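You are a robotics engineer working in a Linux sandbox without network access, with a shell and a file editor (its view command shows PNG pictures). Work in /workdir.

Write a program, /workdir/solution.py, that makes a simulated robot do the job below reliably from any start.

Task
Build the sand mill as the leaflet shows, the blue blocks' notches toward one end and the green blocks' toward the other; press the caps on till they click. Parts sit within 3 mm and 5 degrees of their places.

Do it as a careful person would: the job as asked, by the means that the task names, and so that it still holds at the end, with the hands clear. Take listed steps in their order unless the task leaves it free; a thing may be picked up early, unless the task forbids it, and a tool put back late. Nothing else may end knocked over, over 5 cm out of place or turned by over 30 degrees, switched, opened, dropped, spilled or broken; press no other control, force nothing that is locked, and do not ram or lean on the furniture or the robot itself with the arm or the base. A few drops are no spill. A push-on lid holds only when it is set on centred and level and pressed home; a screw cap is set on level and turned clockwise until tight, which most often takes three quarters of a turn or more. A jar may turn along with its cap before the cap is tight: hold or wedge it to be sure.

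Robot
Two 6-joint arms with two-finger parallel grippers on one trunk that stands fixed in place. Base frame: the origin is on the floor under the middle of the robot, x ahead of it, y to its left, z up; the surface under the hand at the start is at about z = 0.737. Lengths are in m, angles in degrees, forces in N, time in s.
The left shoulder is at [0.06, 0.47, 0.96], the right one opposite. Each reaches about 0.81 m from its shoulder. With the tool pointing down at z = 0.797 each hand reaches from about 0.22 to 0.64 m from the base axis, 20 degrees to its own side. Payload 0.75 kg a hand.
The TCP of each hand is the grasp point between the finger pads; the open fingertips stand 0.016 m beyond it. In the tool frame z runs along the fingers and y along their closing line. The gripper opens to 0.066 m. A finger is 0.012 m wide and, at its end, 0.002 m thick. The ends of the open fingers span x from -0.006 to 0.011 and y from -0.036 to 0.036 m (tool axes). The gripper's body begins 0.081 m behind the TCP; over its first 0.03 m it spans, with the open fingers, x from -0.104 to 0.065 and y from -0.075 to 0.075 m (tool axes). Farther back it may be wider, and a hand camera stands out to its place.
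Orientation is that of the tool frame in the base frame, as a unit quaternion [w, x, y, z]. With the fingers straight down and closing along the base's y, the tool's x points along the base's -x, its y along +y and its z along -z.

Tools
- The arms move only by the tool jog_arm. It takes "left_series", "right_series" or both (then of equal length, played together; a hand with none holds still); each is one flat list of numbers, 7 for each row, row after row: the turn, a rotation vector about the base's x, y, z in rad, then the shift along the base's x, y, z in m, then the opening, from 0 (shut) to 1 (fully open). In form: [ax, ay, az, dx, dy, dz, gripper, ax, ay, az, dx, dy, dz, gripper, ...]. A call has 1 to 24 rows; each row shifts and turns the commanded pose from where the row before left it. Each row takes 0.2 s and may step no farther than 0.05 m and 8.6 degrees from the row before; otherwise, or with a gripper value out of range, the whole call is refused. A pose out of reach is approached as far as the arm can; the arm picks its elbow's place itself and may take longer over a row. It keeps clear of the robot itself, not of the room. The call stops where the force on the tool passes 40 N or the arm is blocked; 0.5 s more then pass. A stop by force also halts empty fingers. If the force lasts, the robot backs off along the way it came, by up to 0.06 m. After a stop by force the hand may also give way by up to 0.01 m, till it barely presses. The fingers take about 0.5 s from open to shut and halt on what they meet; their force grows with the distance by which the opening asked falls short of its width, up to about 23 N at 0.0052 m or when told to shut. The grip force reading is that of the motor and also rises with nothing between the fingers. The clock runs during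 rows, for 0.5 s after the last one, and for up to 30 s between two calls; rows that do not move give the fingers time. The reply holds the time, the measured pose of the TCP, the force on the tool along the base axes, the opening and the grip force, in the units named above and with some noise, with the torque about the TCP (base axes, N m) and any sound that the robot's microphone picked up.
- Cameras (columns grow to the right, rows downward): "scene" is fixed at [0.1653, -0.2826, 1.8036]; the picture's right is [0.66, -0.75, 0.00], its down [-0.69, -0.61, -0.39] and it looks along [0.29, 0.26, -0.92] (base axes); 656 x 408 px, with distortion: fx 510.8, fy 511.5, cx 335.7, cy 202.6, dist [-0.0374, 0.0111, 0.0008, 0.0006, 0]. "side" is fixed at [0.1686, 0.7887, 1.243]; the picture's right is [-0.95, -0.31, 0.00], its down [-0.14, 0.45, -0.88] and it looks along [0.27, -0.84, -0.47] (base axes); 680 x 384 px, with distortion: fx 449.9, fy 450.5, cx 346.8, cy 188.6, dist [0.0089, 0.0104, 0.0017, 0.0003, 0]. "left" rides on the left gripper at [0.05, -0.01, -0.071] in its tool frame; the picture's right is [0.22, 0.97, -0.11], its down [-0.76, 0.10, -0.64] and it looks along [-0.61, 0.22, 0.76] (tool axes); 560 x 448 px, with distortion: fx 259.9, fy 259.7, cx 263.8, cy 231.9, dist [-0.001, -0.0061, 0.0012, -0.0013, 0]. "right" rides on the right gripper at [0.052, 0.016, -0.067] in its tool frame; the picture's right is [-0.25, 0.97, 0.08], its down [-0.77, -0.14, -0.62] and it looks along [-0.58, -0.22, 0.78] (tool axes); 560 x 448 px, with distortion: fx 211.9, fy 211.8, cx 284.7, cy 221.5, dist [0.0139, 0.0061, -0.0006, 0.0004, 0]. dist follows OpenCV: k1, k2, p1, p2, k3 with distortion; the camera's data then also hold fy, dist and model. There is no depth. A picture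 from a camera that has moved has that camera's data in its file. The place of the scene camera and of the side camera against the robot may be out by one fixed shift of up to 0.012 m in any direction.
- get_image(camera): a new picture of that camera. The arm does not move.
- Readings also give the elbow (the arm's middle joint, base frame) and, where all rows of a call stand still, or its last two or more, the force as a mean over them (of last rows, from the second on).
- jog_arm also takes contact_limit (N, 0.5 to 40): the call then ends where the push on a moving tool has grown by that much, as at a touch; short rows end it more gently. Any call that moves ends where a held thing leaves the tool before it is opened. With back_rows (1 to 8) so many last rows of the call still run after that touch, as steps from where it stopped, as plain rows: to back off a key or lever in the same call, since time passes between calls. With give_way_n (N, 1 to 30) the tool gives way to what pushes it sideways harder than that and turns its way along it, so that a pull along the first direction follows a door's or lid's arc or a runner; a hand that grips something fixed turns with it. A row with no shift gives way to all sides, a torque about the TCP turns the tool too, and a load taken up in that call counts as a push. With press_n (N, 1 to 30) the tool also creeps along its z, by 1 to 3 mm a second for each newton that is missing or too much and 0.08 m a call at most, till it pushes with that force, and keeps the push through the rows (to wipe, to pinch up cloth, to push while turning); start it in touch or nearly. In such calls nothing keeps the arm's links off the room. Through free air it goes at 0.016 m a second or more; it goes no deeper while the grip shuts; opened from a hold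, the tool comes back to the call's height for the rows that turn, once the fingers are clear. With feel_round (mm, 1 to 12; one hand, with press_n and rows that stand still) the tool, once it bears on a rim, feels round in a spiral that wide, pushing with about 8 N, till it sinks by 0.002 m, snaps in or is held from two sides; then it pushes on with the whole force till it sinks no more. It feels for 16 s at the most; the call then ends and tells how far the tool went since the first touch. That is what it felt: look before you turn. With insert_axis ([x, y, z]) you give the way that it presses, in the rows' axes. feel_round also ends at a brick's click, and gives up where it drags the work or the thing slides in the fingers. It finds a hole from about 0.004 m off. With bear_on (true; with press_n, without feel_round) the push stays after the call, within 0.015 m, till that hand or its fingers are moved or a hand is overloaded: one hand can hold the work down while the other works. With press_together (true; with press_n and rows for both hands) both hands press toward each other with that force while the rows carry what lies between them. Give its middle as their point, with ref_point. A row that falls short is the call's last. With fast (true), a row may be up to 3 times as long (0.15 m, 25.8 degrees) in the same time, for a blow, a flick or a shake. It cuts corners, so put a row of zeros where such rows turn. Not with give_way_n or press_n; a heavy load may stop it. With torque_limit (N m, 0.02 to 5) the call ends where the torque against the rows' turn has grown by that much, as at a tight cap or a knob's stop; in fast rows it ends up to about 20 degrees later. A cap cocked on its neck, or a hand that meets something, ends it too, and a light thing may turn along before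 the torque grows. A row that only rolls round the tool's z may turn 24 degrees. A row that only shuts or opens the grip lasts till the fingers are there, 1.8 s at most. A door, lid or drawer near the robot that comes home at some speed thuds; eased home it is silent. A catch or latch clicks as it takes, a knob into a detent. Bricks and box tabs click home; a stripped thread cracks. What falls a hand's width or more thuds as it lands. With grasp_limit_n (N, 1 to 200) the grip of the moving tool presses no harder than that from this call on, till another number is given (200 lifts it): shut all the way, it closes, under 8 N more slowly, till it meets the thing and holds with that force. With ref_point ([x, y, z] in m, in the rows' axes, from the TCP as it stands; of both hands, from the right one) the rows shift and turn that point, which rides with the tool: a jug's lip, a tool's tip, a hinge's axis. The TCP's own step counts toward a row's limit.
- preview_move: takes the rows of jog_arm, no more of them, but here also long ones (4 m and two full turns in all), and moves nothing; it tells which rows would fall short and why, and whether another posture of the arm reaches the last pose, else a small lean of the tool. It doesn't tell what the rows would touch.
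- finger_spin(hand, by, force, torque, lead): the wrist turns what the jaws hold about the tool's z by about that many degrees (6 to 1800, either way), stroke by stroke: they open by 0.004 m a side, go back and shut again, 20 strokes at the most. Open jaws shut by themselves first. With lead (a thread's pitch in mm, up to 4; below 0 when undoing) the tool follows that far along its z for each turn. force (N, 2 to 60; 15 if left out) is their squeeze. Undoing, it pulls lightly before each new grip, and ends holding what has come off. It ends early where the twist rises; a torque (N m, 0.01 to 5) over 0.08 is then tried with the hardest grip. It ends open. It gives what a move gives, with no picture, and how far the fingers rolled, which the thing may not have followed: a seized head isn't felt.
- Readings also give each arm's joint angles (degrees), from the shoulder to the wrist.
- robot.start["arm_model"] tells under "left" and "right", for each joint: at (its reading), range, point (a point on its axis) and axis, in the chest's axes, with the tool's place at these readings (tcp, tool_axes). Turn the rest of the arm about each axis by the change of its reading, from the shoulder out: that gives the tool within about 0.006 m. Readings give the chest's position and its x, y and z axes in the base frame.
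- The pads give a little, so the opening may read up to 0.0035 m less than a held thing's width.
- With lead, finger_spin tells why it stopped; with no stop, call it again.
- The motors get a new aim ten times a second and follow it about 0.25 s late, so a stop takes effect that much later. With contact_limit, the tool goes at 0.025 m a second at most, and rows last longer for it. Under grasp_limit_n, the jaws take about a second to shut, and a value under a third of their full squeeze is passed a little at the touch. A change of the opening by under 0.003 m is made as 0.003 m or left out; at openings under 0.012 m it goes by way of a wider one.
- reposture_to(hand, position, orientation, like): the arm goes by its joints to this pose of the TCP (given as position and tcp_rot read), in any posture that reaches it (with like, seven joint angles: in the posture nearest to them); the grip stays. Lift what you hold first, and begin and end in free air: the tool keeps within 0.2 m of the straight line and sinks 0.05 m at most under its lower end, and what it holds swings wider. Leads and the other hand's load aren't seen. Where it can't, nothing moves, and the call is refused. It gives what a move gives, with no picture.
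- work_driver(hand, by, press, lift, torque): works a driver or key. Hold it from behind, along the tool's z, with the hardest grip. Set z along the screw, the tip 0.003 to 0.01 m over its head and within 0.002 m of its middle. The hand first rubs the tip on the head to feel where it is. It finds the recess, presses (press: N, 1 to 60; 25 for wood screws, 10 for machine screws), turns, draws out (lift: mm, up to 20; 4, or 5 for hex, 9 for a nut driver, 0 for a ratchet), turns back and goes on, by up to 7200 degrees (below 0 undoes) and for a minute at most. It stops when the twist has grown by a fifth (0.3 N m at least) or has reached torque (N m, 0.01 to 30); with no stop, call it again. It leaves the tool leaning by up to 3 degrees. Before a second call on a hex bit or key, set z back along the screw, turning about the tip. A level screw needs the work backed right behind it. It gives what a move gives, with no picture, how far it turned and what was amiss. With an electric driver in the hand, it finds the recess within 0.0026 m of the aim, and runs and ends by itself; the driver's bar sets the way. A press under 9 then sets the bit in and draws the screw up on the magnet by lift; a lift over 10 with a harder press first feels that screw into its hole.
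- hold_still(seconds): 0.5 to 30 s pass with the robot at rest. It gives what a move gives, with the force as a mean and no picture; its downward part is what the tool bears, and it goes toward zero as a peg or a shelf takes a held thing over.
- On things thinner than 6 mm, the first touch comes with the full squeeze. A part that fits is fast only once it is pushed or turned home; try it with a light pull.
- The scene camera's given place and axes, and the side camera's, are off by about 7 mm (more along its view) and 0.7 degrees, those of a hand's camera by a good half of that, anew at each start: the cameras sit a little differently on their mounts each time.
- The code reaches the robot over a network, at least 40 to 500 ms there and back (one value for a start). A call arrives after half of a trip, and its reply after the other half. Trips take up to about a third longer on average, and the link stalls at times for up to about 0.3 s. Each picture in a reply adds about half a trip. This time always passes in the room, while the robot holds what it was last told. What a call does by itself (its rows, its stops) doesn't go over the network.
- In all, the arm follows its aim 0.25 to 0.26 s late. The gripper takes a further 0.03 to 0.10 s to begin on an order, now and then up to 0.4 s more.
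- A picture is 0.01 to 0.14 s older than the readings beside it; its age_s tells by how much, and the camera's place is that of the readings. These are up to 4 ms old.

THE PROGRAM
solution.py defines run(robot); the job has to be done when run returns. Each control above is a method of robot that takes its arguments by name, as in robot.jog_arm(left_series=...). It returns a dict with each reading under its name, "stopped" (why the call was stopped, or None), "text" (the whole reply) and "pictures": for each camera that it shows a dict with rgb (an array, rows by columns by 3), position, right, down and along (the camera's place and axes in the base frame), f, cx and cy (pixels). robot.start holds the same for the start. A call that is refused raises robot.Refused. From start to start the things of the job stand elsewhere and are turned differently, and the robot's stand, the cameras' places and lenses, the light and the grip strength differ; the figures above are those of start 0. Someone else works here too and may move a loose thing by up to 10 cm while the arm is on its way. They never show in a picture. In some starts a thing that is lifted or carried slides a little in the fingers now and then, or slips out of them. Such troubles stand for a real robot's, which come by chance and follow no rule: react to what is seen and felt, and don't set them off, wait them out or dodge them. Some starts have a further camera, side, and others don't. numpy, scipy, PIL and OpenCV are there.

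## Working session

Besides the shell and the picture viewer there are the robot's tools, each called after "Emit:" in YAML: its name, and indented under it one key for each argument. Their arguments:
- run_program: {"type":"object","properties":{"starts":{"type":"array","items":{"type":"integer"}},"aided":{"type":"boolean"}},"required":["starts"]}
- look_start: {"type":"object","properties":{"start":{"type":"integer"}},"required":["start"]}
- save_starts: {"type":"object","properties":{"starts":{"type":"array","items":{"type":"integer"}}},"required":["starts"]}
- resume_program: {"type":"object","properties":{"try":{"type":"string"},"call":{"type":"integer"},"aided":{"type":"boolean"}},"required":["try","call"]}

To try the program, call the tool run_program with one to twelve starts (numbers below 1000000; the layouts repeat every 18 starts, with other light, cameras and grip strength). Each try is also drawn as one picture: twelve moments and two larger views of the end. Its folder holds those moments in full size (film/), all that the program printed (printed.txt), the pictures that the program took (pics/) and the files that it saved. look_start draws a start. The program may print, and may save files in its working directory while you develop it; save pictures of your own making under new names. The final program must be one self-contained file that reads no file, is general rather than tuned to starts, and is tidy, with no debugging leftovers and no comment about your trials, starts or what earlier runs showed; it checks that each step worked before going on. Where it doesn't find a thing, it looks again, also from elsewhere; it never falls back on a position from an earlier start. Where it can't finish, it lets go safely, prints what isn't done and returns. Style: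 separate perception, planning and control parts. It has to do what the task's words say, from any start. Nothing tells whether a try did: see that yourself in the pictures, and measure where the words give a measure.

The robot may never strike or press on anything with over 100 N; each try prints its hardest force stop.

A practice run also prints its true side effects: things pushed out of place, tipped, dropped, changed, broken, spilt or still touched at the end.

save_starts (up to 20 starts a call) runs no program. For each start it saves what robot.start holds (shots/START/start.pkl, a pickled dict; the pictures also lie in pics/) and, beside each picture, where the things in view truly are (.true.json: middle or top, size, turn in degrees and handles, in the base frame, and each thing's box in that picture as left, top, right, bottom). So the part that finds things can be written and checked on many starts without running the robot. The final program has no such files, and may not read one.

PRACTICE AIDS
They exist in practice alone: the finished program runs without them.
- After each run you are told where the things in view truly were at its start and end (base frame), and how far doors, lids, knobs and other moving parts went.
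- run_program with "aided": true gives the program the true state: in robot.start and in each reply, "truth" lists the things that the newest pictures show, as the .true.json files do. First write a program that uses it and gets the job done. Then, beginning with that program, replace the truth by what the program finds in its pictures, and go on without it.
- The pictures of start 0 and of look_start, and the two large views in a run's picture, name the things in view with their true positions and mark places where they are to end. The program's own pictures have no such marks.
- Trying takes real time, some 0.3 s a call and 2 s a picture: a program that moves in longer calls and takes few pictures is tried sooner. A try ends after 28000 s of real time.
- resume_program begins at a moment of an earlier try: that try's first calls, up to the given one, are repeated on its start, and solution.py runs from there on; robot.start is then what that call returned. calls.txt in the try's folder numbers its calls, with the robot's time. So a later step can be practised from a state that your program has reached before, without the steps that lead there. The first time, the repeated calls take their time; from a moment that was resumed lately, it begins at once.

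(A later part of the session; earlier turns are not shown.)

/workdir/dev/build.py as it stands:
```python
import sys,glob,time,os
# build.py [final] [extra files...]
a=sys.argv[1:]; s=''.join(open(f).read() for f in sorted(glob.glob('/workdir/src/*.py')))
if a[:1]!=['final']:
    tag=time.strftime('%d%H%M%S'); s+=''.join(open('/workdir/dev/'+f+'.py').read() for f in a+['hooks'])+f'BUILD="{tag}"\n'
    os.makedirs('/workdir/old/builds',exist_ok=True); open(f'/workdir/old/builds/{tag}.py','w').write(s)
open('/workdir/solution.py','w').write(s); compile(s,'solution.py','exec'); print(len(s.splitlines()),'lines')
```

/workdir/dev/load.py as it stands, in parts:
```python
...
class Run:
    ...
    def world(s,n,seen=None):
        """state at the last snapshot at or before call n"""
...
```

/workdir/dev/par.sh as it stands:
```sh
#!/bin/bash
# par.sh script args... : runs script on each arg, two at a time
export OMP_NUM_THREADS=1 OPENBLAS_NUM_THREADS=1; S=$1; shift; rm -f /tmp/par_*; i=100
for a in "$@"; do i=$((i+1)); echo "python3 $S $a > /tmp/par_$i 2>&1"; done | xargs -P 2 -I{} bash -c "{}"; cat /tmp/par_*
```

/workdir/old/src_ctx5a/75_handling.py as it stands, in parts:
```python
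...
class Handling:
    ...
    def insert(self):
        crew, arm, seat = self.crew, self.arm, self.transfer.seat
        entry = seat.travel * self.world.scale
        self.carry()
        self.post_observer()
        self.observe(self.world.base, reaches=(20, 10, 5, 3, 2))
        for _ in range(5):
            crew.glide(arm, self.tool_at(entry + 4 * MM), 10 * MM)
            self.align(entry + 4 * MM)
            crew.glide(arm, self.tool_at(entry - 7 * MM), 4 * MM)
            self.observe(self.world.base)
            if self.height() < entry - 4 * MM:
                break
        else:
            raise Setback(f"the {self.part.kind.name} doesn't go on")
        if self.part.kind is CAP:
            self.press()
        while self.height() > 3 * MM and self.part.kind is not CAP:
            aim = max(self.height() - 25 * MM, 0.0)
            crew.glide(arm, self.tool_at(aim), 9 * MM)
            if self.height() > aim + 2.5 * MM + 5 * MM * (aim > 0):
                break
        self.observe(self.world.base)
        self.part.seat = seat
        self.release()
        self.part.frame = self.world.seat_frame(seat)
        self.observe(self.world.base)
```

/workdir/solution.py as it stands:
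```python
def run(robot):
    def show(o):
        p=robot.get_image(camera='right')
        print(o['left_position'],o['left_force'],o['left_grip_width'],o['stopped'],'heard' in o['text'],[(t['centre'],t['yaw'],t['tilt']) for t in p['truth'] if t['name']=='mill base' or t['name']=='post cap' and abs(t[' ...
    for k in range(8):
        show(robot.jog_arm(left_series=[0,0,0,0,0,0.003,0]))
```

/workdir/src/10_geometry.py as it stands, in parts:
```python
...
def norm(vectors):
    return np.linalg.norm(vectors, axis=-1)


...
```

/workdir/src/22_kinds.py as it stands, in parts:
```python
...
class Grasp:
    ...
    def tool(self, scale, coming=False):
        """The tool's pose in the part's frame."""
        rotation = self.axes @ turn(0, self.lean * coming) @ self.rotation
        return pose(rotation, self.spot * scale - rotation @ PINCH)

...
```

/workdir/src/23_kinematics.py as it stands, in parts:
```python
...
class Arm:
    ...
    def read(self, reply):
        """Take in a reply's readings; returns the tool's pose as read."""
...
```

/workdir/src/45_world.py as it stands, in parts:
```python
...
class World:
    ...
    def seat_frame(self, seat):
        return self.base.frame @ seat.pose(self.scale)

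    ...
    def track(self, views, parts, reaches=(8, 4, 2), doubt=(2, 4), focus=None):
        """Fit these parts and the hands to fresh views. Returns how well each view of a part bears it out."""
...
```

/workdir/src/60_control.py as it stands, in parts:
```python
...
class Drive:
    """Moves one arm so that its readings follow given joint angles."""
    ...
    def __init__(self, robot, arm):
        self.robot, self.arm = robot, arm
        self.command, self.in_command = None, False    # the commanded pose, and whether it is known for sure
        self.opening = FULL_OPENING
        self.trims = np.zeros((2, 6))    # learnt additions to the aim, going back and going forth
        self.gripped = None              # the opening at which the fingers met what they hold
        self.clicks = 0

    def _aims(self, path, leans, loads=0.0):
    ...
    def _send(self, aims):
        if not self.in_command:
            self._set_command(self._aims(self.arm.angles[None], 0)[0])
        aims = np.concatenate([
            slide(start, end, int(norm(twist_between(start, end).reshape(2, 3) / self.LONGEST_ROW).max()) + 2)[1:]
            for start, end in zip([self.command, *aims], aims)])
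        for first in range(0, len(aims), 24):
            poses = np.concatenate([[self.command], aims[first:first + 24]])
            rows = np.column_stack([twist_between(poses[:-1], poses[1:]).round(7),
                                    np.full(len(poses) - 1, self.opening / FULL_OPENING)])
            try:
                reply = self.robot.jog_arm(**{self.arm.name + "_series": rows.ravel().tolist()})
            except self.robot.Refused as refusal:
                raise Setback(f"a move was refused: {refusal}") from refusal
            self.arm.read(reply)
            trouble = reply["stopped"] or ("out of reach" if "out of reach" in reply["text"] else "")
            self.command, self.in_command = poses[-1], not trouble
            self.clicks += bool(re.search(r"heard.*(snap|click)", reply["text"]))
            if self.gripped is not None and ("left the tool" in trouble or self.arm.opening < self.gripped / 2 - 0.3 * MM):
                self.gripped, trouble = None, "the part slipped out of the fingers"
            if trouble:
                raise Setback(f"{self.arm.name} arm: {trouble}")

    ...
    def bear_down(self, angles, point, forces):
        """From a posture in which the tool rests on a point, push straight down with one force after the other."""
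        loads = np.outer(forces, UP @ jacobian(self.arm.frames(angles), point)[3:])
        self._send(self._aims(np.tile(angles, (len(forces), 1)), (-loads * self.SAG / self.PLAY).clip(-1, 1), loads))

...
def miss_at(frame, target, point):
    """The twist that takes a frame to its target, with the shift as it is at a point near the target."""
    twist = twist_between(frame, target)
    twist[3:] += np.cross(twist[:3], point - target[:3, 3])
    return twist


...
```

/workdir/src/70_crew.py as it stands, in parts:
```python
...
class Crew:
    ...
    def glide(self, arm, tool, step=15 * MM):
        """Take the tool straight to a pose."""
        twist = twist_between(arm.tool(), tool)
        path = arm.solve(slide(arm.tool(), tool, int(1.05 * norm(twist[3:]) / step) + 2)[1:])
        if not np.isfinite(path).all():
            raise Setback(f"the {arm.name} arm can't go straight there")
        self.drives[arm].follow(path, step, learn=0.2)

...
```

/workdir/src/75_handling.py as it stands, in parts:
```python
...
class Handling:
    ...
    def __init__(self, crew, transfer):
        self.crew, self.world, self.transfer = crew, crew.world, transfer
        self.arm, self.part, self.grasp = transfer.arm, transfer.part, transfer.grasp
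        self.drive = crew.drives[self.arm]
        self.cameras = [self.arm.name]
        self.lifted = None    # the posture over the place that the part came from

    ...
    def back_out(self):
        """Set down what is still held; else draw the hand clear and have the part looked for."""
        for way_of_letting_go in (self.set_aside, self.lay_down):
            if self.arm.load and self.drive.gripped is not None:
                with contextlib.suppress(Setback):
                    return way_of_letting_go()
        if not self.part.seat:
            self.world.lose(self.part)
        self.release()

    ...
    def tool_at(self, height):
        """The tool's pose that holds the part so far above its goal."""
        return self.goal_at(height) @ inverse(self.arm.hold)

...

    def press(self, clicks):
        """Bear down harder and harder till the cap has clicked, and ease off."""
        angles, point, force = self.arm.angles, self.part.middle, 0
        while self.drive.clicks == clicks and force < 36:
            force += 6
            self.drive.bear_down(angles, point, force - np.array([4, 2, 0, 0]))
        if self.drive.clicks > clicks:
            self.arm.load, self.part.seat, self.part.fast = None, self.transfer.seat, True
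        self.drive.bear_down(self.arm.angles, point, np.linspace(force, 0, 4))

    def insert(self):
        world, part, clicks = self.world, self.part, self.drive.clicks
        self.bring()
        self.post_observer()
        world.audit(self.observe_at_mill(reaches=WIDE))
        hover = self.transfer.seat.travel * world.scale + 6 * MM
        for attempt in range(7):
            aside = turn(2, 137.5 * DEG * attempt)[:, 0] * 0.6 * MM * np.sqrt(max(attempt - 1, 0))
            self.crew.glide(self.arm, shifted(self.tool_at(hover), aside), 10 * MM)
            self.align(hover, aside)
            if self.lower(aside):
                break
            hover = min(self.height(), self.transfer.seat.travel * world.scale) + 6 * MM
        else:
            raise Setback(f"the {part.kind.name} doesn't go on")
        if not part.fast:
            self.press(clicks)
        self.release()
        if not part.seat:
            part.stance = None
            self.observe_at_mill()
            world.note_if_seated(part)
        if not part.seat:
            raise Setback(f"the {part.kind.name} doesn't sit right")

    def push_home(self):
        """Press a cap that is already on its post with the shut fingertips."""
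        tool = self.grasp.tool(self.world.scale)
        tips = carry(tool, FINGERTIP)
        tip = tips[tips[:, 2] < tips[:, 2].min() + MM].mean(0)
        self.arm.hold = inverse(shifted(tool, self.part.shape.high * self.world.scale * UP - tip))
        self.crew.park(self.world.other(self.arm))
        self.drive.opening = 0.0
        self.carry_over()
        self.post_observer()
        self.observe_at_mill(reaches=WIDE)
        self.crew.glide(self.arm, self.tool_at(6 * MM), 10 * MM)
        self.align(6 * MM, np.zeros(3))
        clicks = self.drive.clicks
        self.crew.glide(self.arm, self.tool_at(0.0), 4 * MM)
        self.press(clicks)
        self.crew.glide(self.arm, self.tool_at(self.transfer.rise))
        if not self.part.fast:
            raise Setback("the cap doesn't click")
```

Emit:
resume_program:
  try: "036_start9000"
  call: 734
  aided: true

```text
start 9000: the program ran to its end; ended at 1057 s after 16 calls; force stops 0; side effects: mill cap is still touched; picture: runs/039_start9000/film.png
truly, at the start (base frame, m): mill base middle [0.377, -0.01, 0.833], turned -62.0 degrees; blue side block middle [0.289, 0.177, 0.763], turned -85.0 degrees; blue side block middle [0.431, 0.239, 0.763], turned 83.0 degrees; green side block middle [0.478, 0.324, 0.776], turned -95.0 degrees; green side block middle [0.634, 0.086, 0.776], turned -90.0 degrees; red paddle wheel middle [0.397, -0.208, 0.789], turned 86.0 degrees; yellow paddle wheel middle [0.39, -0.305, 0.789], turned 86.0 degrees; mill bridge middle [0.613, -0.37, 0.755], turned -53.0 degrees; sand hopper middle [0.511, -0.446, 0.765], turned 68.0 degrees; post cap middle [0.529, 0.256, 0.746], turned 139.0 degrees; post cap middle [0.4, 0.375, 0.746], turned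 -60.0 degrees; post cap middle [0.612, 0.226, 0.746], turned 66.0 degrees; post cap middle [0.343, 0.298, 0.746], turned -147.0 degrees; wheel rest middle [0.394, -0.253, 0.766], turned -94.0 degrees
truly, at the end (base frame, m): mill base middle [0.352, -0.01, 0.835], turned -82.0 degrees; blue side block middle [0.388, -0.005, 0.78], turned 97.0 degrees; blue side block middle [0.316, -0.015, 0.782], turned 97.0 degrees; green side block middle [0.389, -0.006, 0.846], turned 98.0 degrees; green side block middle [0.316, -0.015, 0.848], turned 97.0 degrees; red paddle wheel middle [0.351, 0.006, 0.799], turned 98.0 degrees; yellow paddle wheel middle [0.356, -0.026, 0.878], turned -83.0 degrees; mill bridge middle [0.354, -0.011, 0.905], turned -82.0 degrees; sand hopper middle [0.511, -0.446, 0.765], turned 68.0 degrees; post cap middle [0.384, 0.04, 0.932], turned -126.0 degrees; post cap middle [0.324, -0.062, 0.933], turned 141.0 degrees; post cap middle [0.312, 0.03, 0.934], turned 23.0 degrees; post cap middle [0.396, -0.052, 0.931], turned 80.0 degrees; wheel rest middle [0.394, -0.254, 0.766], turned -94.0 degrees; leaflet middle [0.772, 0.054, 0.868], turned -87.0 degrees
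[0.3163, 0.021, 0.9385] [-2.5, 4.6, 4.2] 0.0172 None True [([0.359, -0.015, 0.833], -81.0, 0), ([0.316, 0.025, 0.931], 15.0, 0)]
[0.3162, 0.0211, 0.9385] [-2.7, 6.0, -3.8] 0.017 None False [([0.359, -0.015, 0.833], -81.0, 0), ([0.316, 0.025, 0.931], 17.0, 0)]
[0.3159, 0.0217, 0.9386] [-0.3, 3.5, -3.9] 0.017 None False [([0.358, -0.015, 0.833], -81.0, 0), ([0.315, 0.026, 0.931], 20.0, 0)]
[0.3147, 0.0235, 0.9387] [-2.7, 4.4, -5.5] 0.0169 None False [([0.357, -0.014, 0.833], -82.0, 0), ([0.314, 0.027, 0.931], 22.0, 0)]
[0.3142, 0.0243, 0.9389] [-2.1, 3.8, -6.4] 0.0169 None False [([0.356, -0.013, 0.833], -82.0, 0), ([0.314, 0.028, 0.931], 23.0, 0)]
[0.3134, 0.026, 0.9389] [-4.8, 8.8, -8.3] 0.0169 None False [([0.355, -0.012, 0.834], -83.0, 0), ([0.313, 0.03, 0.931], 23.0, 0)]
[0.3132, 0.0262, 0.9406] [-5.6, 9.6, -8.7] 0.0169 None False [([0.353, -0.011, 0.835], -83.0, 1), ([0.312, 0.03, 0.932], 23.0, 1)]
[0.3127, 0.0268, 0.942] [-4.8, 7.1, -10.5] 0.0169 None False [([0.352, -0.01, 0.835], -82.0, 1), ([0.312, 0.03, 0.934], 23.0, 1)]
```

```bash
cd /workdir && cp old/final_b.py solution.py && grep -l "push_home" runs/*/log.txt; for f in $(grep -l "push_home" runs/*/log.txt | tail -4); do echo $f; grep -A22 " push_home" $f | grep -v "see\|settle" | cut -c1-150 | head -24; done; grep -h -B1 -A1 "heard" runs/0[23]*/log.txt | grep " bear" | awk '{print $4}' | sort -n | uniq -c; grep -n "CAP" src/22_kinds.py src/55_planner.py
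```

```text
runs/017_start15/log.txt
runs/023_start129/log.txt
runs/017_start15/log.txt
 445 656 push_home
 446 662 carry_over
 451 674 glide z950 miss [-0. 0.2 0.2 -0.5 -0.8 0.1] F [0.1 1. 2.7]
 451 674 align
 460 682 glide z944 miss [-0.3 -0.1 0.1 0.7 -1. -2.2] F [8.3 10.7 2.4]
 460 682 press
 461 684 bear 6 moved [-0.1 0.1 0. -0.2 -0.2 -0.5] F [-6.1 -7. 4.7]
 462 685 bear 12 moved [-0. 0. -0. 0.1 0.1 -0.9] F [1.1 1.5 11.9]
 463 687 ## ['heard: snap']
 463 687 bear 18 moved [-0.1 0.1 -0. -0.1 -0.4 -1.9] F [0.8 0.9 13.1]
 464 688 bear 0 moved [-0.1 0.1 0. -0. -0. 0.3] F [-0.1 -1. 0.8]
 465 690 glide z969 miss [0. -0. 0. -0.5 -0.9 -0.2] F [-0.2 0.8 -4.1]
 467 690 TRANSFER cap left seat cost 5.5 from [218.6 303.9] to [326.9 -35.5] spot [0. 0. 9.5] tilt 14 lean 0
 467 690 seize
 472 704 glide z800 miss [-0.2 -0.4 0.1 0.8 -0.9 1.5] F [0.9 0.1 3.6]
 474 706 glide z762 miss [-0.2 -0.1 -0. -0.8 -1.4 -0.2] F [2.6 1.4 12.3]
runs/023_start129/log.txt
 749 1128 push_home
 751 1136 carry_over
 758 1151 glide z967 miss [0. 0.1 -0.5 0.3 -0.4 -0.5] F [7.8 11.9 1.4]
 758 1151 align
 761 1153 glide z961 miss [-0.5 0.1 0. -0.1 -1.1 -1.6] F [2.8 3.2 6.5]
 761 1153 press
 762 1155 bear 6 moved [0.1 0.2 -0.1 0.2 -0.2 0.1] F [0.2 -0.4 7. ]
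 763 1156 ## ['heard: snap']
 763 1156 bear 12 moved [-0.2 -0.1 -0.1 0.5 -0.7 -0.8] F [-2.6 -4.1 7.1]
 764 1158 bear 0 moved [0.1 0. -0.1 0.2 0.3 0.2] F [6.1 6.8 2.9]
 765 1160 glide z989 miss [-0.2 -0.2 0.3 0.2 0.2 -1.3] F [-0.4 -1.6 -4.3]
 767 1160 TRANSFER hopper right seat cost 0.8 from [566.8 -518. ] to [400.3 -56.9] spot [0. 0. 42.] tilt 15 lean 0
 767 1160 seize
 773 1175 glide z794 miss [-0.2 0.3 0. -1.3 1. -1.6] F [1.5 0.1 3. ]
 776 1178 grip 0.0 -> 54.6
 777 1180 glide z829 miss [-0.1 0.1 -0.1 -0. -0.2 0.9] F [2.6 -0.6 -5.9]
    104 6
    183 12
     99 18
     21 24
      3 30
src/22_kinds.py:134:CAP = Kind("cap", cap_shape(), PURPLE, 4, spins(2, 36), cap_grasps(), tumbles=((1, 90), (1, 123), (1, 157), (0, 180)))
src/22_kinds.py:138:KINDS = (BASE, BLUE_BLOCK, GREEN_BLOCK, BRIDGE, HOPPER, WHEEL_REST, RED_WHEEL, YELLOW_WHEEL, CAP)
src/22_kinds.py:162:    + [Seat(CAP, (x, y, BRIDGE_TOP), POST_TOP) for x, y in POSTS]
src/22_kinds.py:172:        self.fast = kind is not CAP    # a cap is fast only once it has clicked
```

```bash
cd /workdir && cat src/55_planner.py; grep -n "class Part" -A16 src/*.py
```

```text
# =====================================================================================
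# Planning: what to do next
# =====================================================================================

class Planner:
    """Chooses each transfer from the scene as it is now."""

    def __init__(self, world):
        self.world = world
        self.siting_steps, self.nudges = 8, 0
        self.doubts = {kind: np.zeros((2, len(kind.grasps))) for kind in KINDS}    # for each hand and grasp

    def note_failure(self, transfer):
        if transfer.grasp in transfer.part.kind.grasps:
            self.doubts[transfer.part.kind][transfer.choice] += 1.5

    def _clearing(self, part, keep_clear=()):
        return plan_clearing(self.world, part, keep_clear, self.doubts[part.kind])

    def _siting(self):
        """A step toward having the base where both arms can work on it."""
        world = self.world
        site, in_way = plan_site(world)
        if in_way:
            return self._clearing(in_way[0], [world.work_space(frame) for frame in slide(world.base.frame, site, 4)])
        return None if site is world.base.frame else plan_drag(world, site, self.doubts[BASE])

    def _options(self, seat):
        world = self.world
        if self.siting_steps:
            transfer = self._siting()
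            self.siting_steps = self.siting_steps - 1 if transfer else 0
            yield transfer
        movable = [part for part in world.loose() if part.kind.grasps]
        parts = [world.seated(seat)] if world.seated(seat) else [part for part in movable if part.kind is seat.kind]
        yield from (self._clearing(part) for part in movable if in_the_way(world, part) and [part] != parts)
        yield plan_fitting(world, seat, parts, self.doubts[seat.kind])
        for part in (part for part in parts if not part.seat):
            yield self._clearing(part, [part])
            for other in movable:
                if other is not part and part.distance(other.place(other.shape.skin)).min() < 45 * MM:
                    yield self._clearing(other, [world.work_space(world.standing(BASE, 0, heading(part.frame), part.middle))])
            self.nudges += 1
            if self.nudges <= 12:
                yield plan_nudge(world, part, self.nudges)

    def next_transfer(self, seat):
        return next(filter(None, self._options(seat)), None)
src/22_kinds.py:166:class Part(Body):
src/22_kinds.py-167-    """A part is held, at its seat in the mill, in one of its stances on the table, or (stance None) lies anyhow."""
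src/22_kinds.py-168-
src/22_kinds.py-169-    def __init__(self, kind, frame, size, stance=0):
src/22_kinds.py-170-        super().__init__(kind.shape, frame, size)
src/22_kinds.py-171-        self.kind, self.stance, self.seat = kind, stance, None
src/22_kinds.py-172-        self.fast = kind is not CAP    # a cap is fast only once it has clicked
```

```bash
cd /workdir && grep -h -A1 "heard" runs/0[23]*/log.txt | grep -v "heard\|^--" | awk '{print $3}' | sort | uniq -c; grep -n "POST_TOP\|BRIDGE_TOP" src/22_kinds.py | head -4; cat dev/load.py dev/trk.py; cat dev/t_seat.py
```

```text
    206 bear
      1 glide
     18 grip
147:        self.rise = (POST_TOP + (28 if kind in WHEELS else 18) - position[2]) * MM
155:BRIDGE_TOP = GREEN_TOP + BRIDGE_HEIGHT
157:    [Seat(BLUE_BLOCK, (0, sign * POST_Y, PLATE_TOP), POST_TOP) for sign in SIGNS]
159:    + [Seat(GREEN_BLOCK, (0, sign * POST_Y, BLUE_TOP), POST_TOP, 180) for sign in SIGNS]
import sys,os,json,pickle,glob,time
for f in sorted(glob.glob('/workdir/src/*.py'))+['/workdir/dev/common.py']: exec(compile(open(f).read(),f,'exec'))
np.set_printoptions(precision=2,suppress=True,linewidth=170); U=np.r_[[1/DEG]*3,[1000]*3]
KN={'mill base':BASE,'blue side block':BLUE_BLOCK,'green side block':GREEN_BLOCK,'post cap':CAP,'mill bridge':BRIDGE,'sand hopper':HOPPER,'red paddle wheel':RED_WHEEL,'yellow paddle wheel':YELLOW_WHEEL,'wheel rest':WHEEL_REST}
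def record(d):
    start,log,build=pickle.load(open(d+'/rec.pkl','rb'))
    F=sorted((f for f in glob.glob(d+'/pics/*.png') if '/000_' not in f),key=lambda f:int(os.path.basename(f).split('_')[0])); k=0
    for name,kw,o in log:
        if name=='get_image': o['pictures'][kw['camera']]['file']=F[k]; k+=1
    return start,log,build
def pic(p): return {**p,'rgb':cv2.imread(p['file'])[:,:,::-1]}
def rundir(s):
    if '/' in str(s): return s
    if '_' in str(s): a,b=s.split('_'); return '/workdir/runs/%03d_start%s'%(int(a),b)
    return sorted(glob.glob(f'/workdir/runs/*_start{s}'))[-1]
class Replay:
    Refused=ValueError
    def __init__(s,d): s.start,s.log,_=record(d); s.n=0
    def __getattr__(s,name):
        def call(**kw):
            if name=='reposture_to' and s.log[s.n][0]!=name: return next((l[2] for l in s.log[:s.n][::-1] if l[0]!='get_image'),s.start)
            n,k,o=s.log[s.n]; s.n+=1; assert n==name and k.get('camera')==kw.get('camera'),(s.n,n,name)
            return {'pictures':{c:pic(p) for c,p in o['pictures'].items()}} if name=='get_image' else o
        return call
class Run:
    def __init__(s,d):
        s.d=rundir(d); s.start,s.log,_=record(s.d); s.snaps,s.table=pickle.load(open(s.d+'/snaps.pkl','rb'))
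    def world(s,n,seen=None):
        """state at the last snapshot at or before call n"""
        q=[q for q in s.snaps if q['n']<=n and (seen is None or ('views' in q)==seen)]; q=[x for x in q if x['n']==q[-1]['n']][0 if seen else -1]
        W=World(s.start); W.size.values=q['size']; W.level.values=q['level']; W.fixed_cameras=q['fixed']; W.paints=q.get('paints',W.paints); W.table=TableMap.__new__(TableMap); W.table.__dict__={'rim':np.array([np.inf,0,0.7]),**s.table}
        for k,f,st,se in q['parts']:
            p=Part(KINDS[k],f,W.size,st); p.seat=None if se is None else LEAFLET[se]; W.parts.append(p)
        for a,x in zip(W.arms,q['arms']):
            a.errors.values=x['errors']; a.slack,a.mount,a.angles,a.opening,a.hold=[x[k] for k in('slack','mount','angles','opening','hold')]; a.load=None if x['load'] is None else W.parts[x['load']]
            a.lens.frame=a.mount; a.lens.clear=1-a.lens.covered(a.hand(pose(),FULL_OPENING)[:2],5)
        V=[W.view(c,pic(s.log[m-1][2]['pictures'][c])) for c,m in q.get('views',[])]
        return W,V,q
    def img(s,n):
        o=s.log[n-1]; return cv2.imread(o[2]['pictures'][o[1]['camera']]['file'])
def cached(s):
    D=pickle.load(open(f'/workdir/cache/{s}.pkl','rb')); V=[]
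    for x in D['views']:
        v=View.__new__(View); v.__dict__.update(x); v.image=v.image.astype(np.float32); v.paint_maps={}; v.paints=PAINTS; v.robot=[]; V.append(v)
    size=Numbers(D['size'][0]); return D['level'][0],V,[Part(KINDS[k],f,size) for k,f in D['parts']],D['th']
exec(open('/workdir/dev/load.py').read())
# trk.py run name : when a thing truly moved
R=Run(sys.argv[1]); last=None
for i,(n,k,o) in enumerate(R.log):
    for t in (o.get('truth') or []) if isinstance(o,dict) and n=='get_image' else []:
        if sys.argv[2] in t['name']:
            if last is None or norm(np.array(t['centre'])-last[1])>0.003: print('seen',last and last[0],'->',i+1,t['centre'],t.get('tilt'),t.get('size')); last=[i+1,np.array(t['centre'])]
            last[0]=i+1
exec(open('/workdir/dev/load.py').read())
for r in sys.argv[1:]:
    R=Run(r); S=R.snaps; s=int(r.split('_')[1]); T=truth(s); ts=true_scale(T)
    print(r,'scale %.3f true %.3f'%(S[-1]['size'][0],ts),'level %.1f'%((S[-1]['level'][0]-true_table(T))*1000))
    out=[]
    for i,q in enumerate(S[1:],1):
        if S[i-1].get('step')=='release' and 'views' in q and len(q['which'])>1:
            W,V,q=R.world(q['n'],True); P=[W.parts[i] for i in q['which']]; m=W.track(V,P,*q['a'],**q['k']); p=P[0]
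            seat=[x for x in LEAFLET if not W.seated(x)][0]; F=W.seat_frame(seat)
            d=twist_between(pose(),inverse(F)@nearest(p.frame@p.kind.symmetries,F))*U
            out.append('%s z%.1f xy%.1f,%.1f t%.1f max%.1f'%(p.kind.name[:3],d[5],d[3],d[4],norm(d[[0,2]] if p.kind in WHEELS else d[:3]),1000*p.at(F).distance(p.place(p.shape.corners)).max()))
    print('   ',' | '.join(out))
```

```bash
cd /workdir && cat > dev/t_caph.py <<'E'
exec(open('/workdir/dev/load.py').read())
for r in sys.argv[1:]:
    R=Run(r); S=R.snaps; out=[]; last=0
    for i,q in enumerate(S[1:],1):
        if 'views' in q and len(q['which'])>2 and q['k'].get('reaches')==WIDE:
            for j,p in enumerate(q['parts']):
                if KINDS[p[0]] is CAP and p[3] is not None:
                    W,V,_=R.world(q['n'],True); P=[W.parts[i] for i in q['which']]; W.track(V,P,*q['a'],**q['k'])
                    c=W.parts[j]; seat=c.seat; c.seat=c.stance=None
                    m=W.track(V,[c]+P[1:],focus=c.middle)
                    out.append('%.1f(%d)'%(1000*(c.middle-c.at(W.seat_frame(seat)).middle)[2],100*max(m[c])))
    print(r,*out)
E
bash dev/par.sh dev/t_caph.py 32_154 32_158 32_159 32_160 32_161 32_162 35_7210 23_129 2>&1 | tail -12
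```

```text
32_154 0.8(92) 0.1(0) 0.8(90) 1.0(85) 1.0(83) 0.8(90) 1.2(95) 1.1(88) 0.8(92) -1.4(85)
32_158 0.8(91) 0.6(88) 1.3(57) -0.2(85) 1.2(93) 1.2(94) 0.8(86) -0.5(88) 0.5(83) 0.6(90)
32_159 0.6(94) 0.6(82) 0.4(94) 0.7(91) -0.4(93) 1.0(92) 1.0(95) 0.9(79) 0.3(93) -1.3(84)
32_160 0.9(93) 1.0(92) 0.4(93) 0.9(91) 0.9(92) 1.0(92) -0.5(89) 0.6(91) 0.6(62) 0.5(88)
32_161 1.1(91) 0.8(57) 1.0(80) 0.8(94) 0.8(95) 0.8(87) 0.1(94) 1.6(75) 1.3(73) 1.1(73)
32_162 0.7(91) 0.9(92) 0.1(0) -0.7(93) 0.8(93) 1.1(94) 0.6(93) 0.4(93) -1.3(86) 1.0(81)
35_7210 0.9(92) 1.1(88) 1.0(88) 0.9(94) 0.8(92) 0.7(86) 1.1(90) -0.8(84) 0.7(90) -1.0(85)
23_129 1.0(93) -1.3(84) -0.2(93) 1.1(94) -0.8(90) 1.0(87) 1.9(92) -1.6(90) -0.5(91) 1.1(94) -0.0(94) -0.9(87) 0.0(80) -1.7(85)
```

```bash
cd /workdir && cat dev/ed.py && python3 - <<'E'
def sub(f,a,b):
    p='/workdir/src/'+f; s=open(p).read(); assert s.count(a)==1,(a,s.count(a)); open(p,'w').write(s.replace(a,b))
sub('60_control.py','        self.clicks = 0\n','        self.clicked = False\n')
sub('60_control.py','self.clicks += bool(','self.clicked |= bool(')
sub('22_kinds.py','''    # a cap is fast only once it has clicked
''','''    # a cap is fast only once it has clicked
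        self.full_pushes = 0
''')
H='75_handling.py'
sub(H,'''        self.drive = crew.drives[self.arm]
''','''        self.drive = crew.drives[self.arm]
        self.drive.clicked = False
''')
sub(H,'''have the part looked for."""
        for way_of''','''have the part looked for."""
        self.note_click()
        for way_of''')
sub(H,'''    def press(self, clicks):
        """Bear down harder and harder till the cap has clicked, and ease off."""
        angles, point, force = self.arm.angles, self.part.middle, 0
        while self.drive.clicks == clicks and force < 36:
            force += 6
            self.drive.bear_down(angles, point, force - np.array([4, 2, 0, 0]))
        if self.drive.clicks > clicks:
            self.arm.load, self.part.seat, self.part.fast = None, self.transfer.seat, True
        self.drive.bear_down(self.arm.angles, point, np.linspace(force, 0, 4))
''','''    def note_click(self):
        if self.drive.clicked and self.transfer.seat and not self.part.fast:
            self.arm.load, self.part.seat, self.part.fast = None, self.transfer.seat, True

    def press(self):
        """Bear down harder and harder till the cap has clicked, and ease off. False if the hand slid off meanwhile."""
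        angles, point, force = self.arm.angles, self.part.middle, 0
        while not self.drive.clicked and force < 36:
            force += 6
            self.drive.bear_down(angles, point, force - np.array([4, 2, 0, 0]))
        drift = norm(miss_at(self.arm.tool(), self.arm.tool(angles), point)[3:])
        self.drive.bear_down(self.arm.angles, point, np.linspace(force, 0, 4))
        self.note_click()
        return drift < 6 * MM
''')
sub(H,'world, part, clicks = self.world, self.part, self.drive.clicks','world, part = self.world, self.part')
sub(H,'''            self.press(clicks)
''','''            self.press()
''')
sub(H,'''        clicks = self.drive.clicks
        self.crew.glide(self.arm, self.tool_at(0.0), 4 * MM)
        self.press(clicks)
        self.crew.glide(self.arm, self.tool_at(self.transfer.rise))
        if not self.part.fast:
''','''        self.crew.glide(self.arm, self.tool_at(0.0), 4 * MM)
        self.part.full_pushes += self.press()
        self.part.fast |= self.part.full_pushes > 1    # it was home already: nothing is heard while a picture is taken
        self.crew.glide(self.arm, self.tool_at(self.transfer.rise))
        if not self.part.fast:
''')
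E
cat > dev/deaf.py <<'E'


# ---- practice harness: the first and third clicks go unheard ----
_send0=Drive._send; _HEARD=[]
def _send1(d,aims):
    was=d.clicked
    try: _send0(d,aims)
    finally:
        if d.clicked and not was:
            _HEARD.append(1)
            if len(_HEARD) in (1,3): d.clicked=False
Drive._send=_send1
E
python3 dev/build.py deaf
```

```text
import re
def sub(f,a,b,n=1):
    p='/workdir/'+(f if '/' in f else 'src/'+[x for x in __import__('os').listdir('/workdir/src') if x.startswith(f)][0]); s=open(p).read()
    assert s.count(a)>=1 and (n==0 or s.count(a)==n),(f,s.count(a),a); open(p,'w').write(s.replace(a,b))
def redef(f,name,new,cls=None):
    """replace a def/class (by name; optional class) with new text"""
    p='/workdir/src/'+[x for x in __import__('os').listdir('/workdir/src') if x.startswith(f)][0]; s=open(p).read()
    import ast; t=ast.parse(s); pool=t.body if cls is None else [c for c in t.body if getattr(c,'name','')==cls][0].body
    N=[n for n in pool if getattr(n,'name','')==name] or [n for c in t.body if isinstance(c,ast.ClassDef) for n in c.body if getattr(n,'name','')==name]
    assert len(N)==1,(name,len(N)); n=N[0]; L=s.split('\n'); a=min([n.lineno]+[d.lineno for d in n.decorator_list])-1
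    if new.strip(): L[a:n.end_lineno]=new.strip('\n').split('\n')
    else:
        while a and not L[a-1].strip(): a-=1
        del L[a:n.end_lineno]
    open(p,'w').write('\n'.join(L))
2744 lines
```

Emit:
run_program:
  starts: [9000,9016]
  aided: true

```text
start 9000: the program ran to its end; ended at 1307 s after 880 calls; force stops 0; side effects: none; picture: runs/040_start9000/film.png
truly, at the start (base frame, m): mill base middle [0.377, -0.01, 0.833], turned -62.0 degrees; blue side block middle [0.289, 0.177, 0.763], turned -85.0 degrees; blue side block middle [0.431, 0.239, 0.763], turned 83.0 degrees; green side block middle [0.478, 0.324, 0.776], turned -95.0 degrees; green side block middle [0.634, 0.086, 0.776], turned -90.0 degrees; red paddle wheel middle [0.397, -0.208, 0.789], turned 86.0 degrees; yellow paddle wheel middle [0.39, -0.305, 0.789], turned 86.0 degrees; mill bridge middle [0.613, -0.37, 0.755], turned -53.0 degrees; sand hopper middle [0.511, -0.446, 0.765], turned 68.0 degrees; post cap middle [0.529, 0.256, 0.746], turned 139.0 degrees; post cap middle [0.4, 0.375, 0.746], turned -60.0 degrees; post cap middle [0.612, 0.226, 0.746], turned 66.0 degrees; post cap middle [0.343, 0.298, 0.746], turned -147.0 degrees; wheel rest middle [0.394, -0.253, 0.766], turned -94.0 degrees
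truly, at the end (base frame, m): mill base middle [0.355, -0.014, 0.833], turned -81.0 degrees; blue side block middle [0.392, -0.009, 0.779], turned 99.0 degrees; blue side block middle [0.32, -0.02, 0.779], turned 99.0 degrees; green side block middle [0.391, -0.009, 0.845], turned 99.0 degrees; green side block middle [0.32, -0.02, 0.845], turned 99.0 degrees; red paddle wheel middle [0.354, 0.001, 0.797], turned -81.0 degrees; yellow paddle wheel middle [0.358, -0.03, 0.876], turned -81.0 degrees; mill bridge middle [0.356, -0.014, 0.903], turned -81.0 degrees; sand hopper middle [0.356, -0.013, 0.941], turned -81.0 degrees; post cap middle [0.384, 0.037, 0.931], turned 167.0 degrees; post cap middle [0.327, -0.066, 0.931], turned 141.0 degrees; post cap middle [0.312, 0.026, 0.931], turned -29.0 degrees; post cap middle [0.399, -0.055, 0.931], turned 84.0 degrees; wheel rest middle [0.394, -0.254, 0.766], turned -94.0 degrees
truly, parts that move: sand pail handle turns from 93 (shut) to -93 (open) degrees: 93 at the start, 93 to 93 on the way, 93 at the end
Setback: left arm: the part slipped out of the fingers
Setback: left arm: the part slipped out of the fingers
Setback: the cap doesn't click
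Setback: the cap doesn't click
The sand mill is built.
cpu 116 pics 303 calls 880 setbacks 4

start 9016: the program ran to its end; ended at 1129 s after 724 calls; force stops 0; side effects: none; picture: runs/040_start9016/film.png
truly, at the start (base frame, m): mill base middle [0.4, -0.128, 0.826], turned -84.0 degrees; blue side block middle [0.507, 0.191, 0.761], turned -80.0 degrees; blue side block middle [0.424, 0.171, 0.761], turned 102.0 degrees; green side block middle [0.332, 0.159, 0.773], turned -46.0 degrees; green side block middle [0.668, 0.149, 0.773], turned 3.0 degrees; red paddle wheel middle [0.355, -0.309, 0.785], turned 86.0 degrees; yellow paddle wheel middle [0.349, -0.399, 0.785], turned 86.0 degrees; mill bridge middle [0.604, -0.097, 0.753], turned 88.0 degrees; sand hopper middle [0.551, -0.498, 0.763], turned 108.0 degrees; post cap middle [0.414, 0.427, 0.745], turned -50.0 degrees; post cap middle [0.323, 0.328, 0.745], turned 158.0 degrees; post cap middle [0.382, 0.298, 0.745], turned -65.0 degrees; post cap middle [0.686, 0.276, 0.745], turned -9.0 degrees; wheel rest middle [0.352, -0.351, 0.764], turned -94.0 degrees
truly, at the end (base frame, m): mill base middle [0.309, -0.01, 0.826], turned -91.0 degrees; blue side block middle [0.275, -0.009, 0.776], turned 88.0 degrees; blue side block middle [0.343, -0.011, 0.776], turned 88.0 degrees; green side block middle [0.343, -0.011, 0.837], turned 88.0 degrees; green side block middle [0.275, -0.008, 0.837], turned 89.0 degrees; red paddle wheel middle [0.309, 0.004, 0.793], turned -91.0 degrees; yellow paddle wheel middle [0.308, -0.025, 0.866], turned -92.0 degrees; mill bridge middle [0.309, -0.009, 0.891], turned 89.0 degrees; sand hopper middle [0.31, -0.01, 0.927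], turned 89.0 degrees; post cap middle [0.274, -0.052, 0.917], turned 123.0 degrees; post cap middle [0.344, 0.033, 0.917], turned 103.0 degrees; post cap middle [0.342, -0.054, 0.917], turned 165.0 degrees; post cap middle [0.276, 0.035, 0.917], turned -105.0 degrees; wheel rest middle [0.352, -0.352, 0.764], turned -94.0 degrees
truly, parts that move: sand pail handle turns from 93 (shut) to -93 (open) degrees: 93 at the start, 93 to 93 on the way, 93 at the end
Setback: right arm: the part slipped out of the fingers
Setback: the cap doesn't click
Setback: the cap doesn't click
The sand mill is built.
cpu 90 pics 255 calls 724 setbacks 3
```

```bash
cd /workdir && grep -h "bear 36\|push_home" runs/040*/log.txt; python3 dev/build.py final && python3 /tmp/lint.py && cp solution.py old/final_c.py && cp -r src old/src_ctx11b
```

```text
 556 850 bear 36 moved [0.4 0.2 -0.2 -0.4 -0.1 -6. ] F [1.5 -0.2 24.2]
 563 855 push_home
 584 888 bear 36 moved [-0. -0. 0.1 0.1 0.2 -0.4] F [-2.5 -1.4 26.4]
 590 894 push_home
 610 929 bear 36 moved [-0.3 0.1 0. 0.1 -1.1 -0.7] F [1. -1.1 28.7]
 741 1086 bear 36 moved [0.4 0.2 0. 0.7 -0.3 -3.9] F [-7.6 9.7 22.3]
 748 1091 push_home
 769 1129 bear 36 moved [0.2 0.1 -0.1 0.3 -0.4 -0.3] F [-1.5 2.5 28.2]
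 775 1135 push_home
 798 1173 bear 36 moved [0.3 0.2 -0.1 -0.7 0.6 -1.5] F [0.1 -0.5 29.4]
 473 765 bear 36 moved [0.2 -0. -0.1 0.2 -0.1 -2.5] F [-8. 8.3 23.7]
 480 769 push_home
 500 803 bear 36 moved [0. -0.1 0. 0.2 0. -0.1] F [-4.4 -7. 26.6]
 506 810 push_home
 529 842 bear 36 moved [-0.2 -0. 0. 0.1 -0.3 -0.2] F [-5.6 -6.9 27. ]
 601 951 bear 36 moved [0.4 0.2 -0. 0.1 -0.2 -2.1] F [-7.9 11.1 23. ]
 608 956 push_home
 627 985 bear 36 moved [0.1 -0.1 -0. 0.3 -0. -0.1] F [-6.9 10.4 25.7]
 633 992 push_home
 651 1020 bear 36 moved [0.1 -0. -0. 0.4 -0.2 -0.2] F [-1.5 2.7 27.9]
2641 lines
longest [128, 128, 129, 129, 130] 0
```

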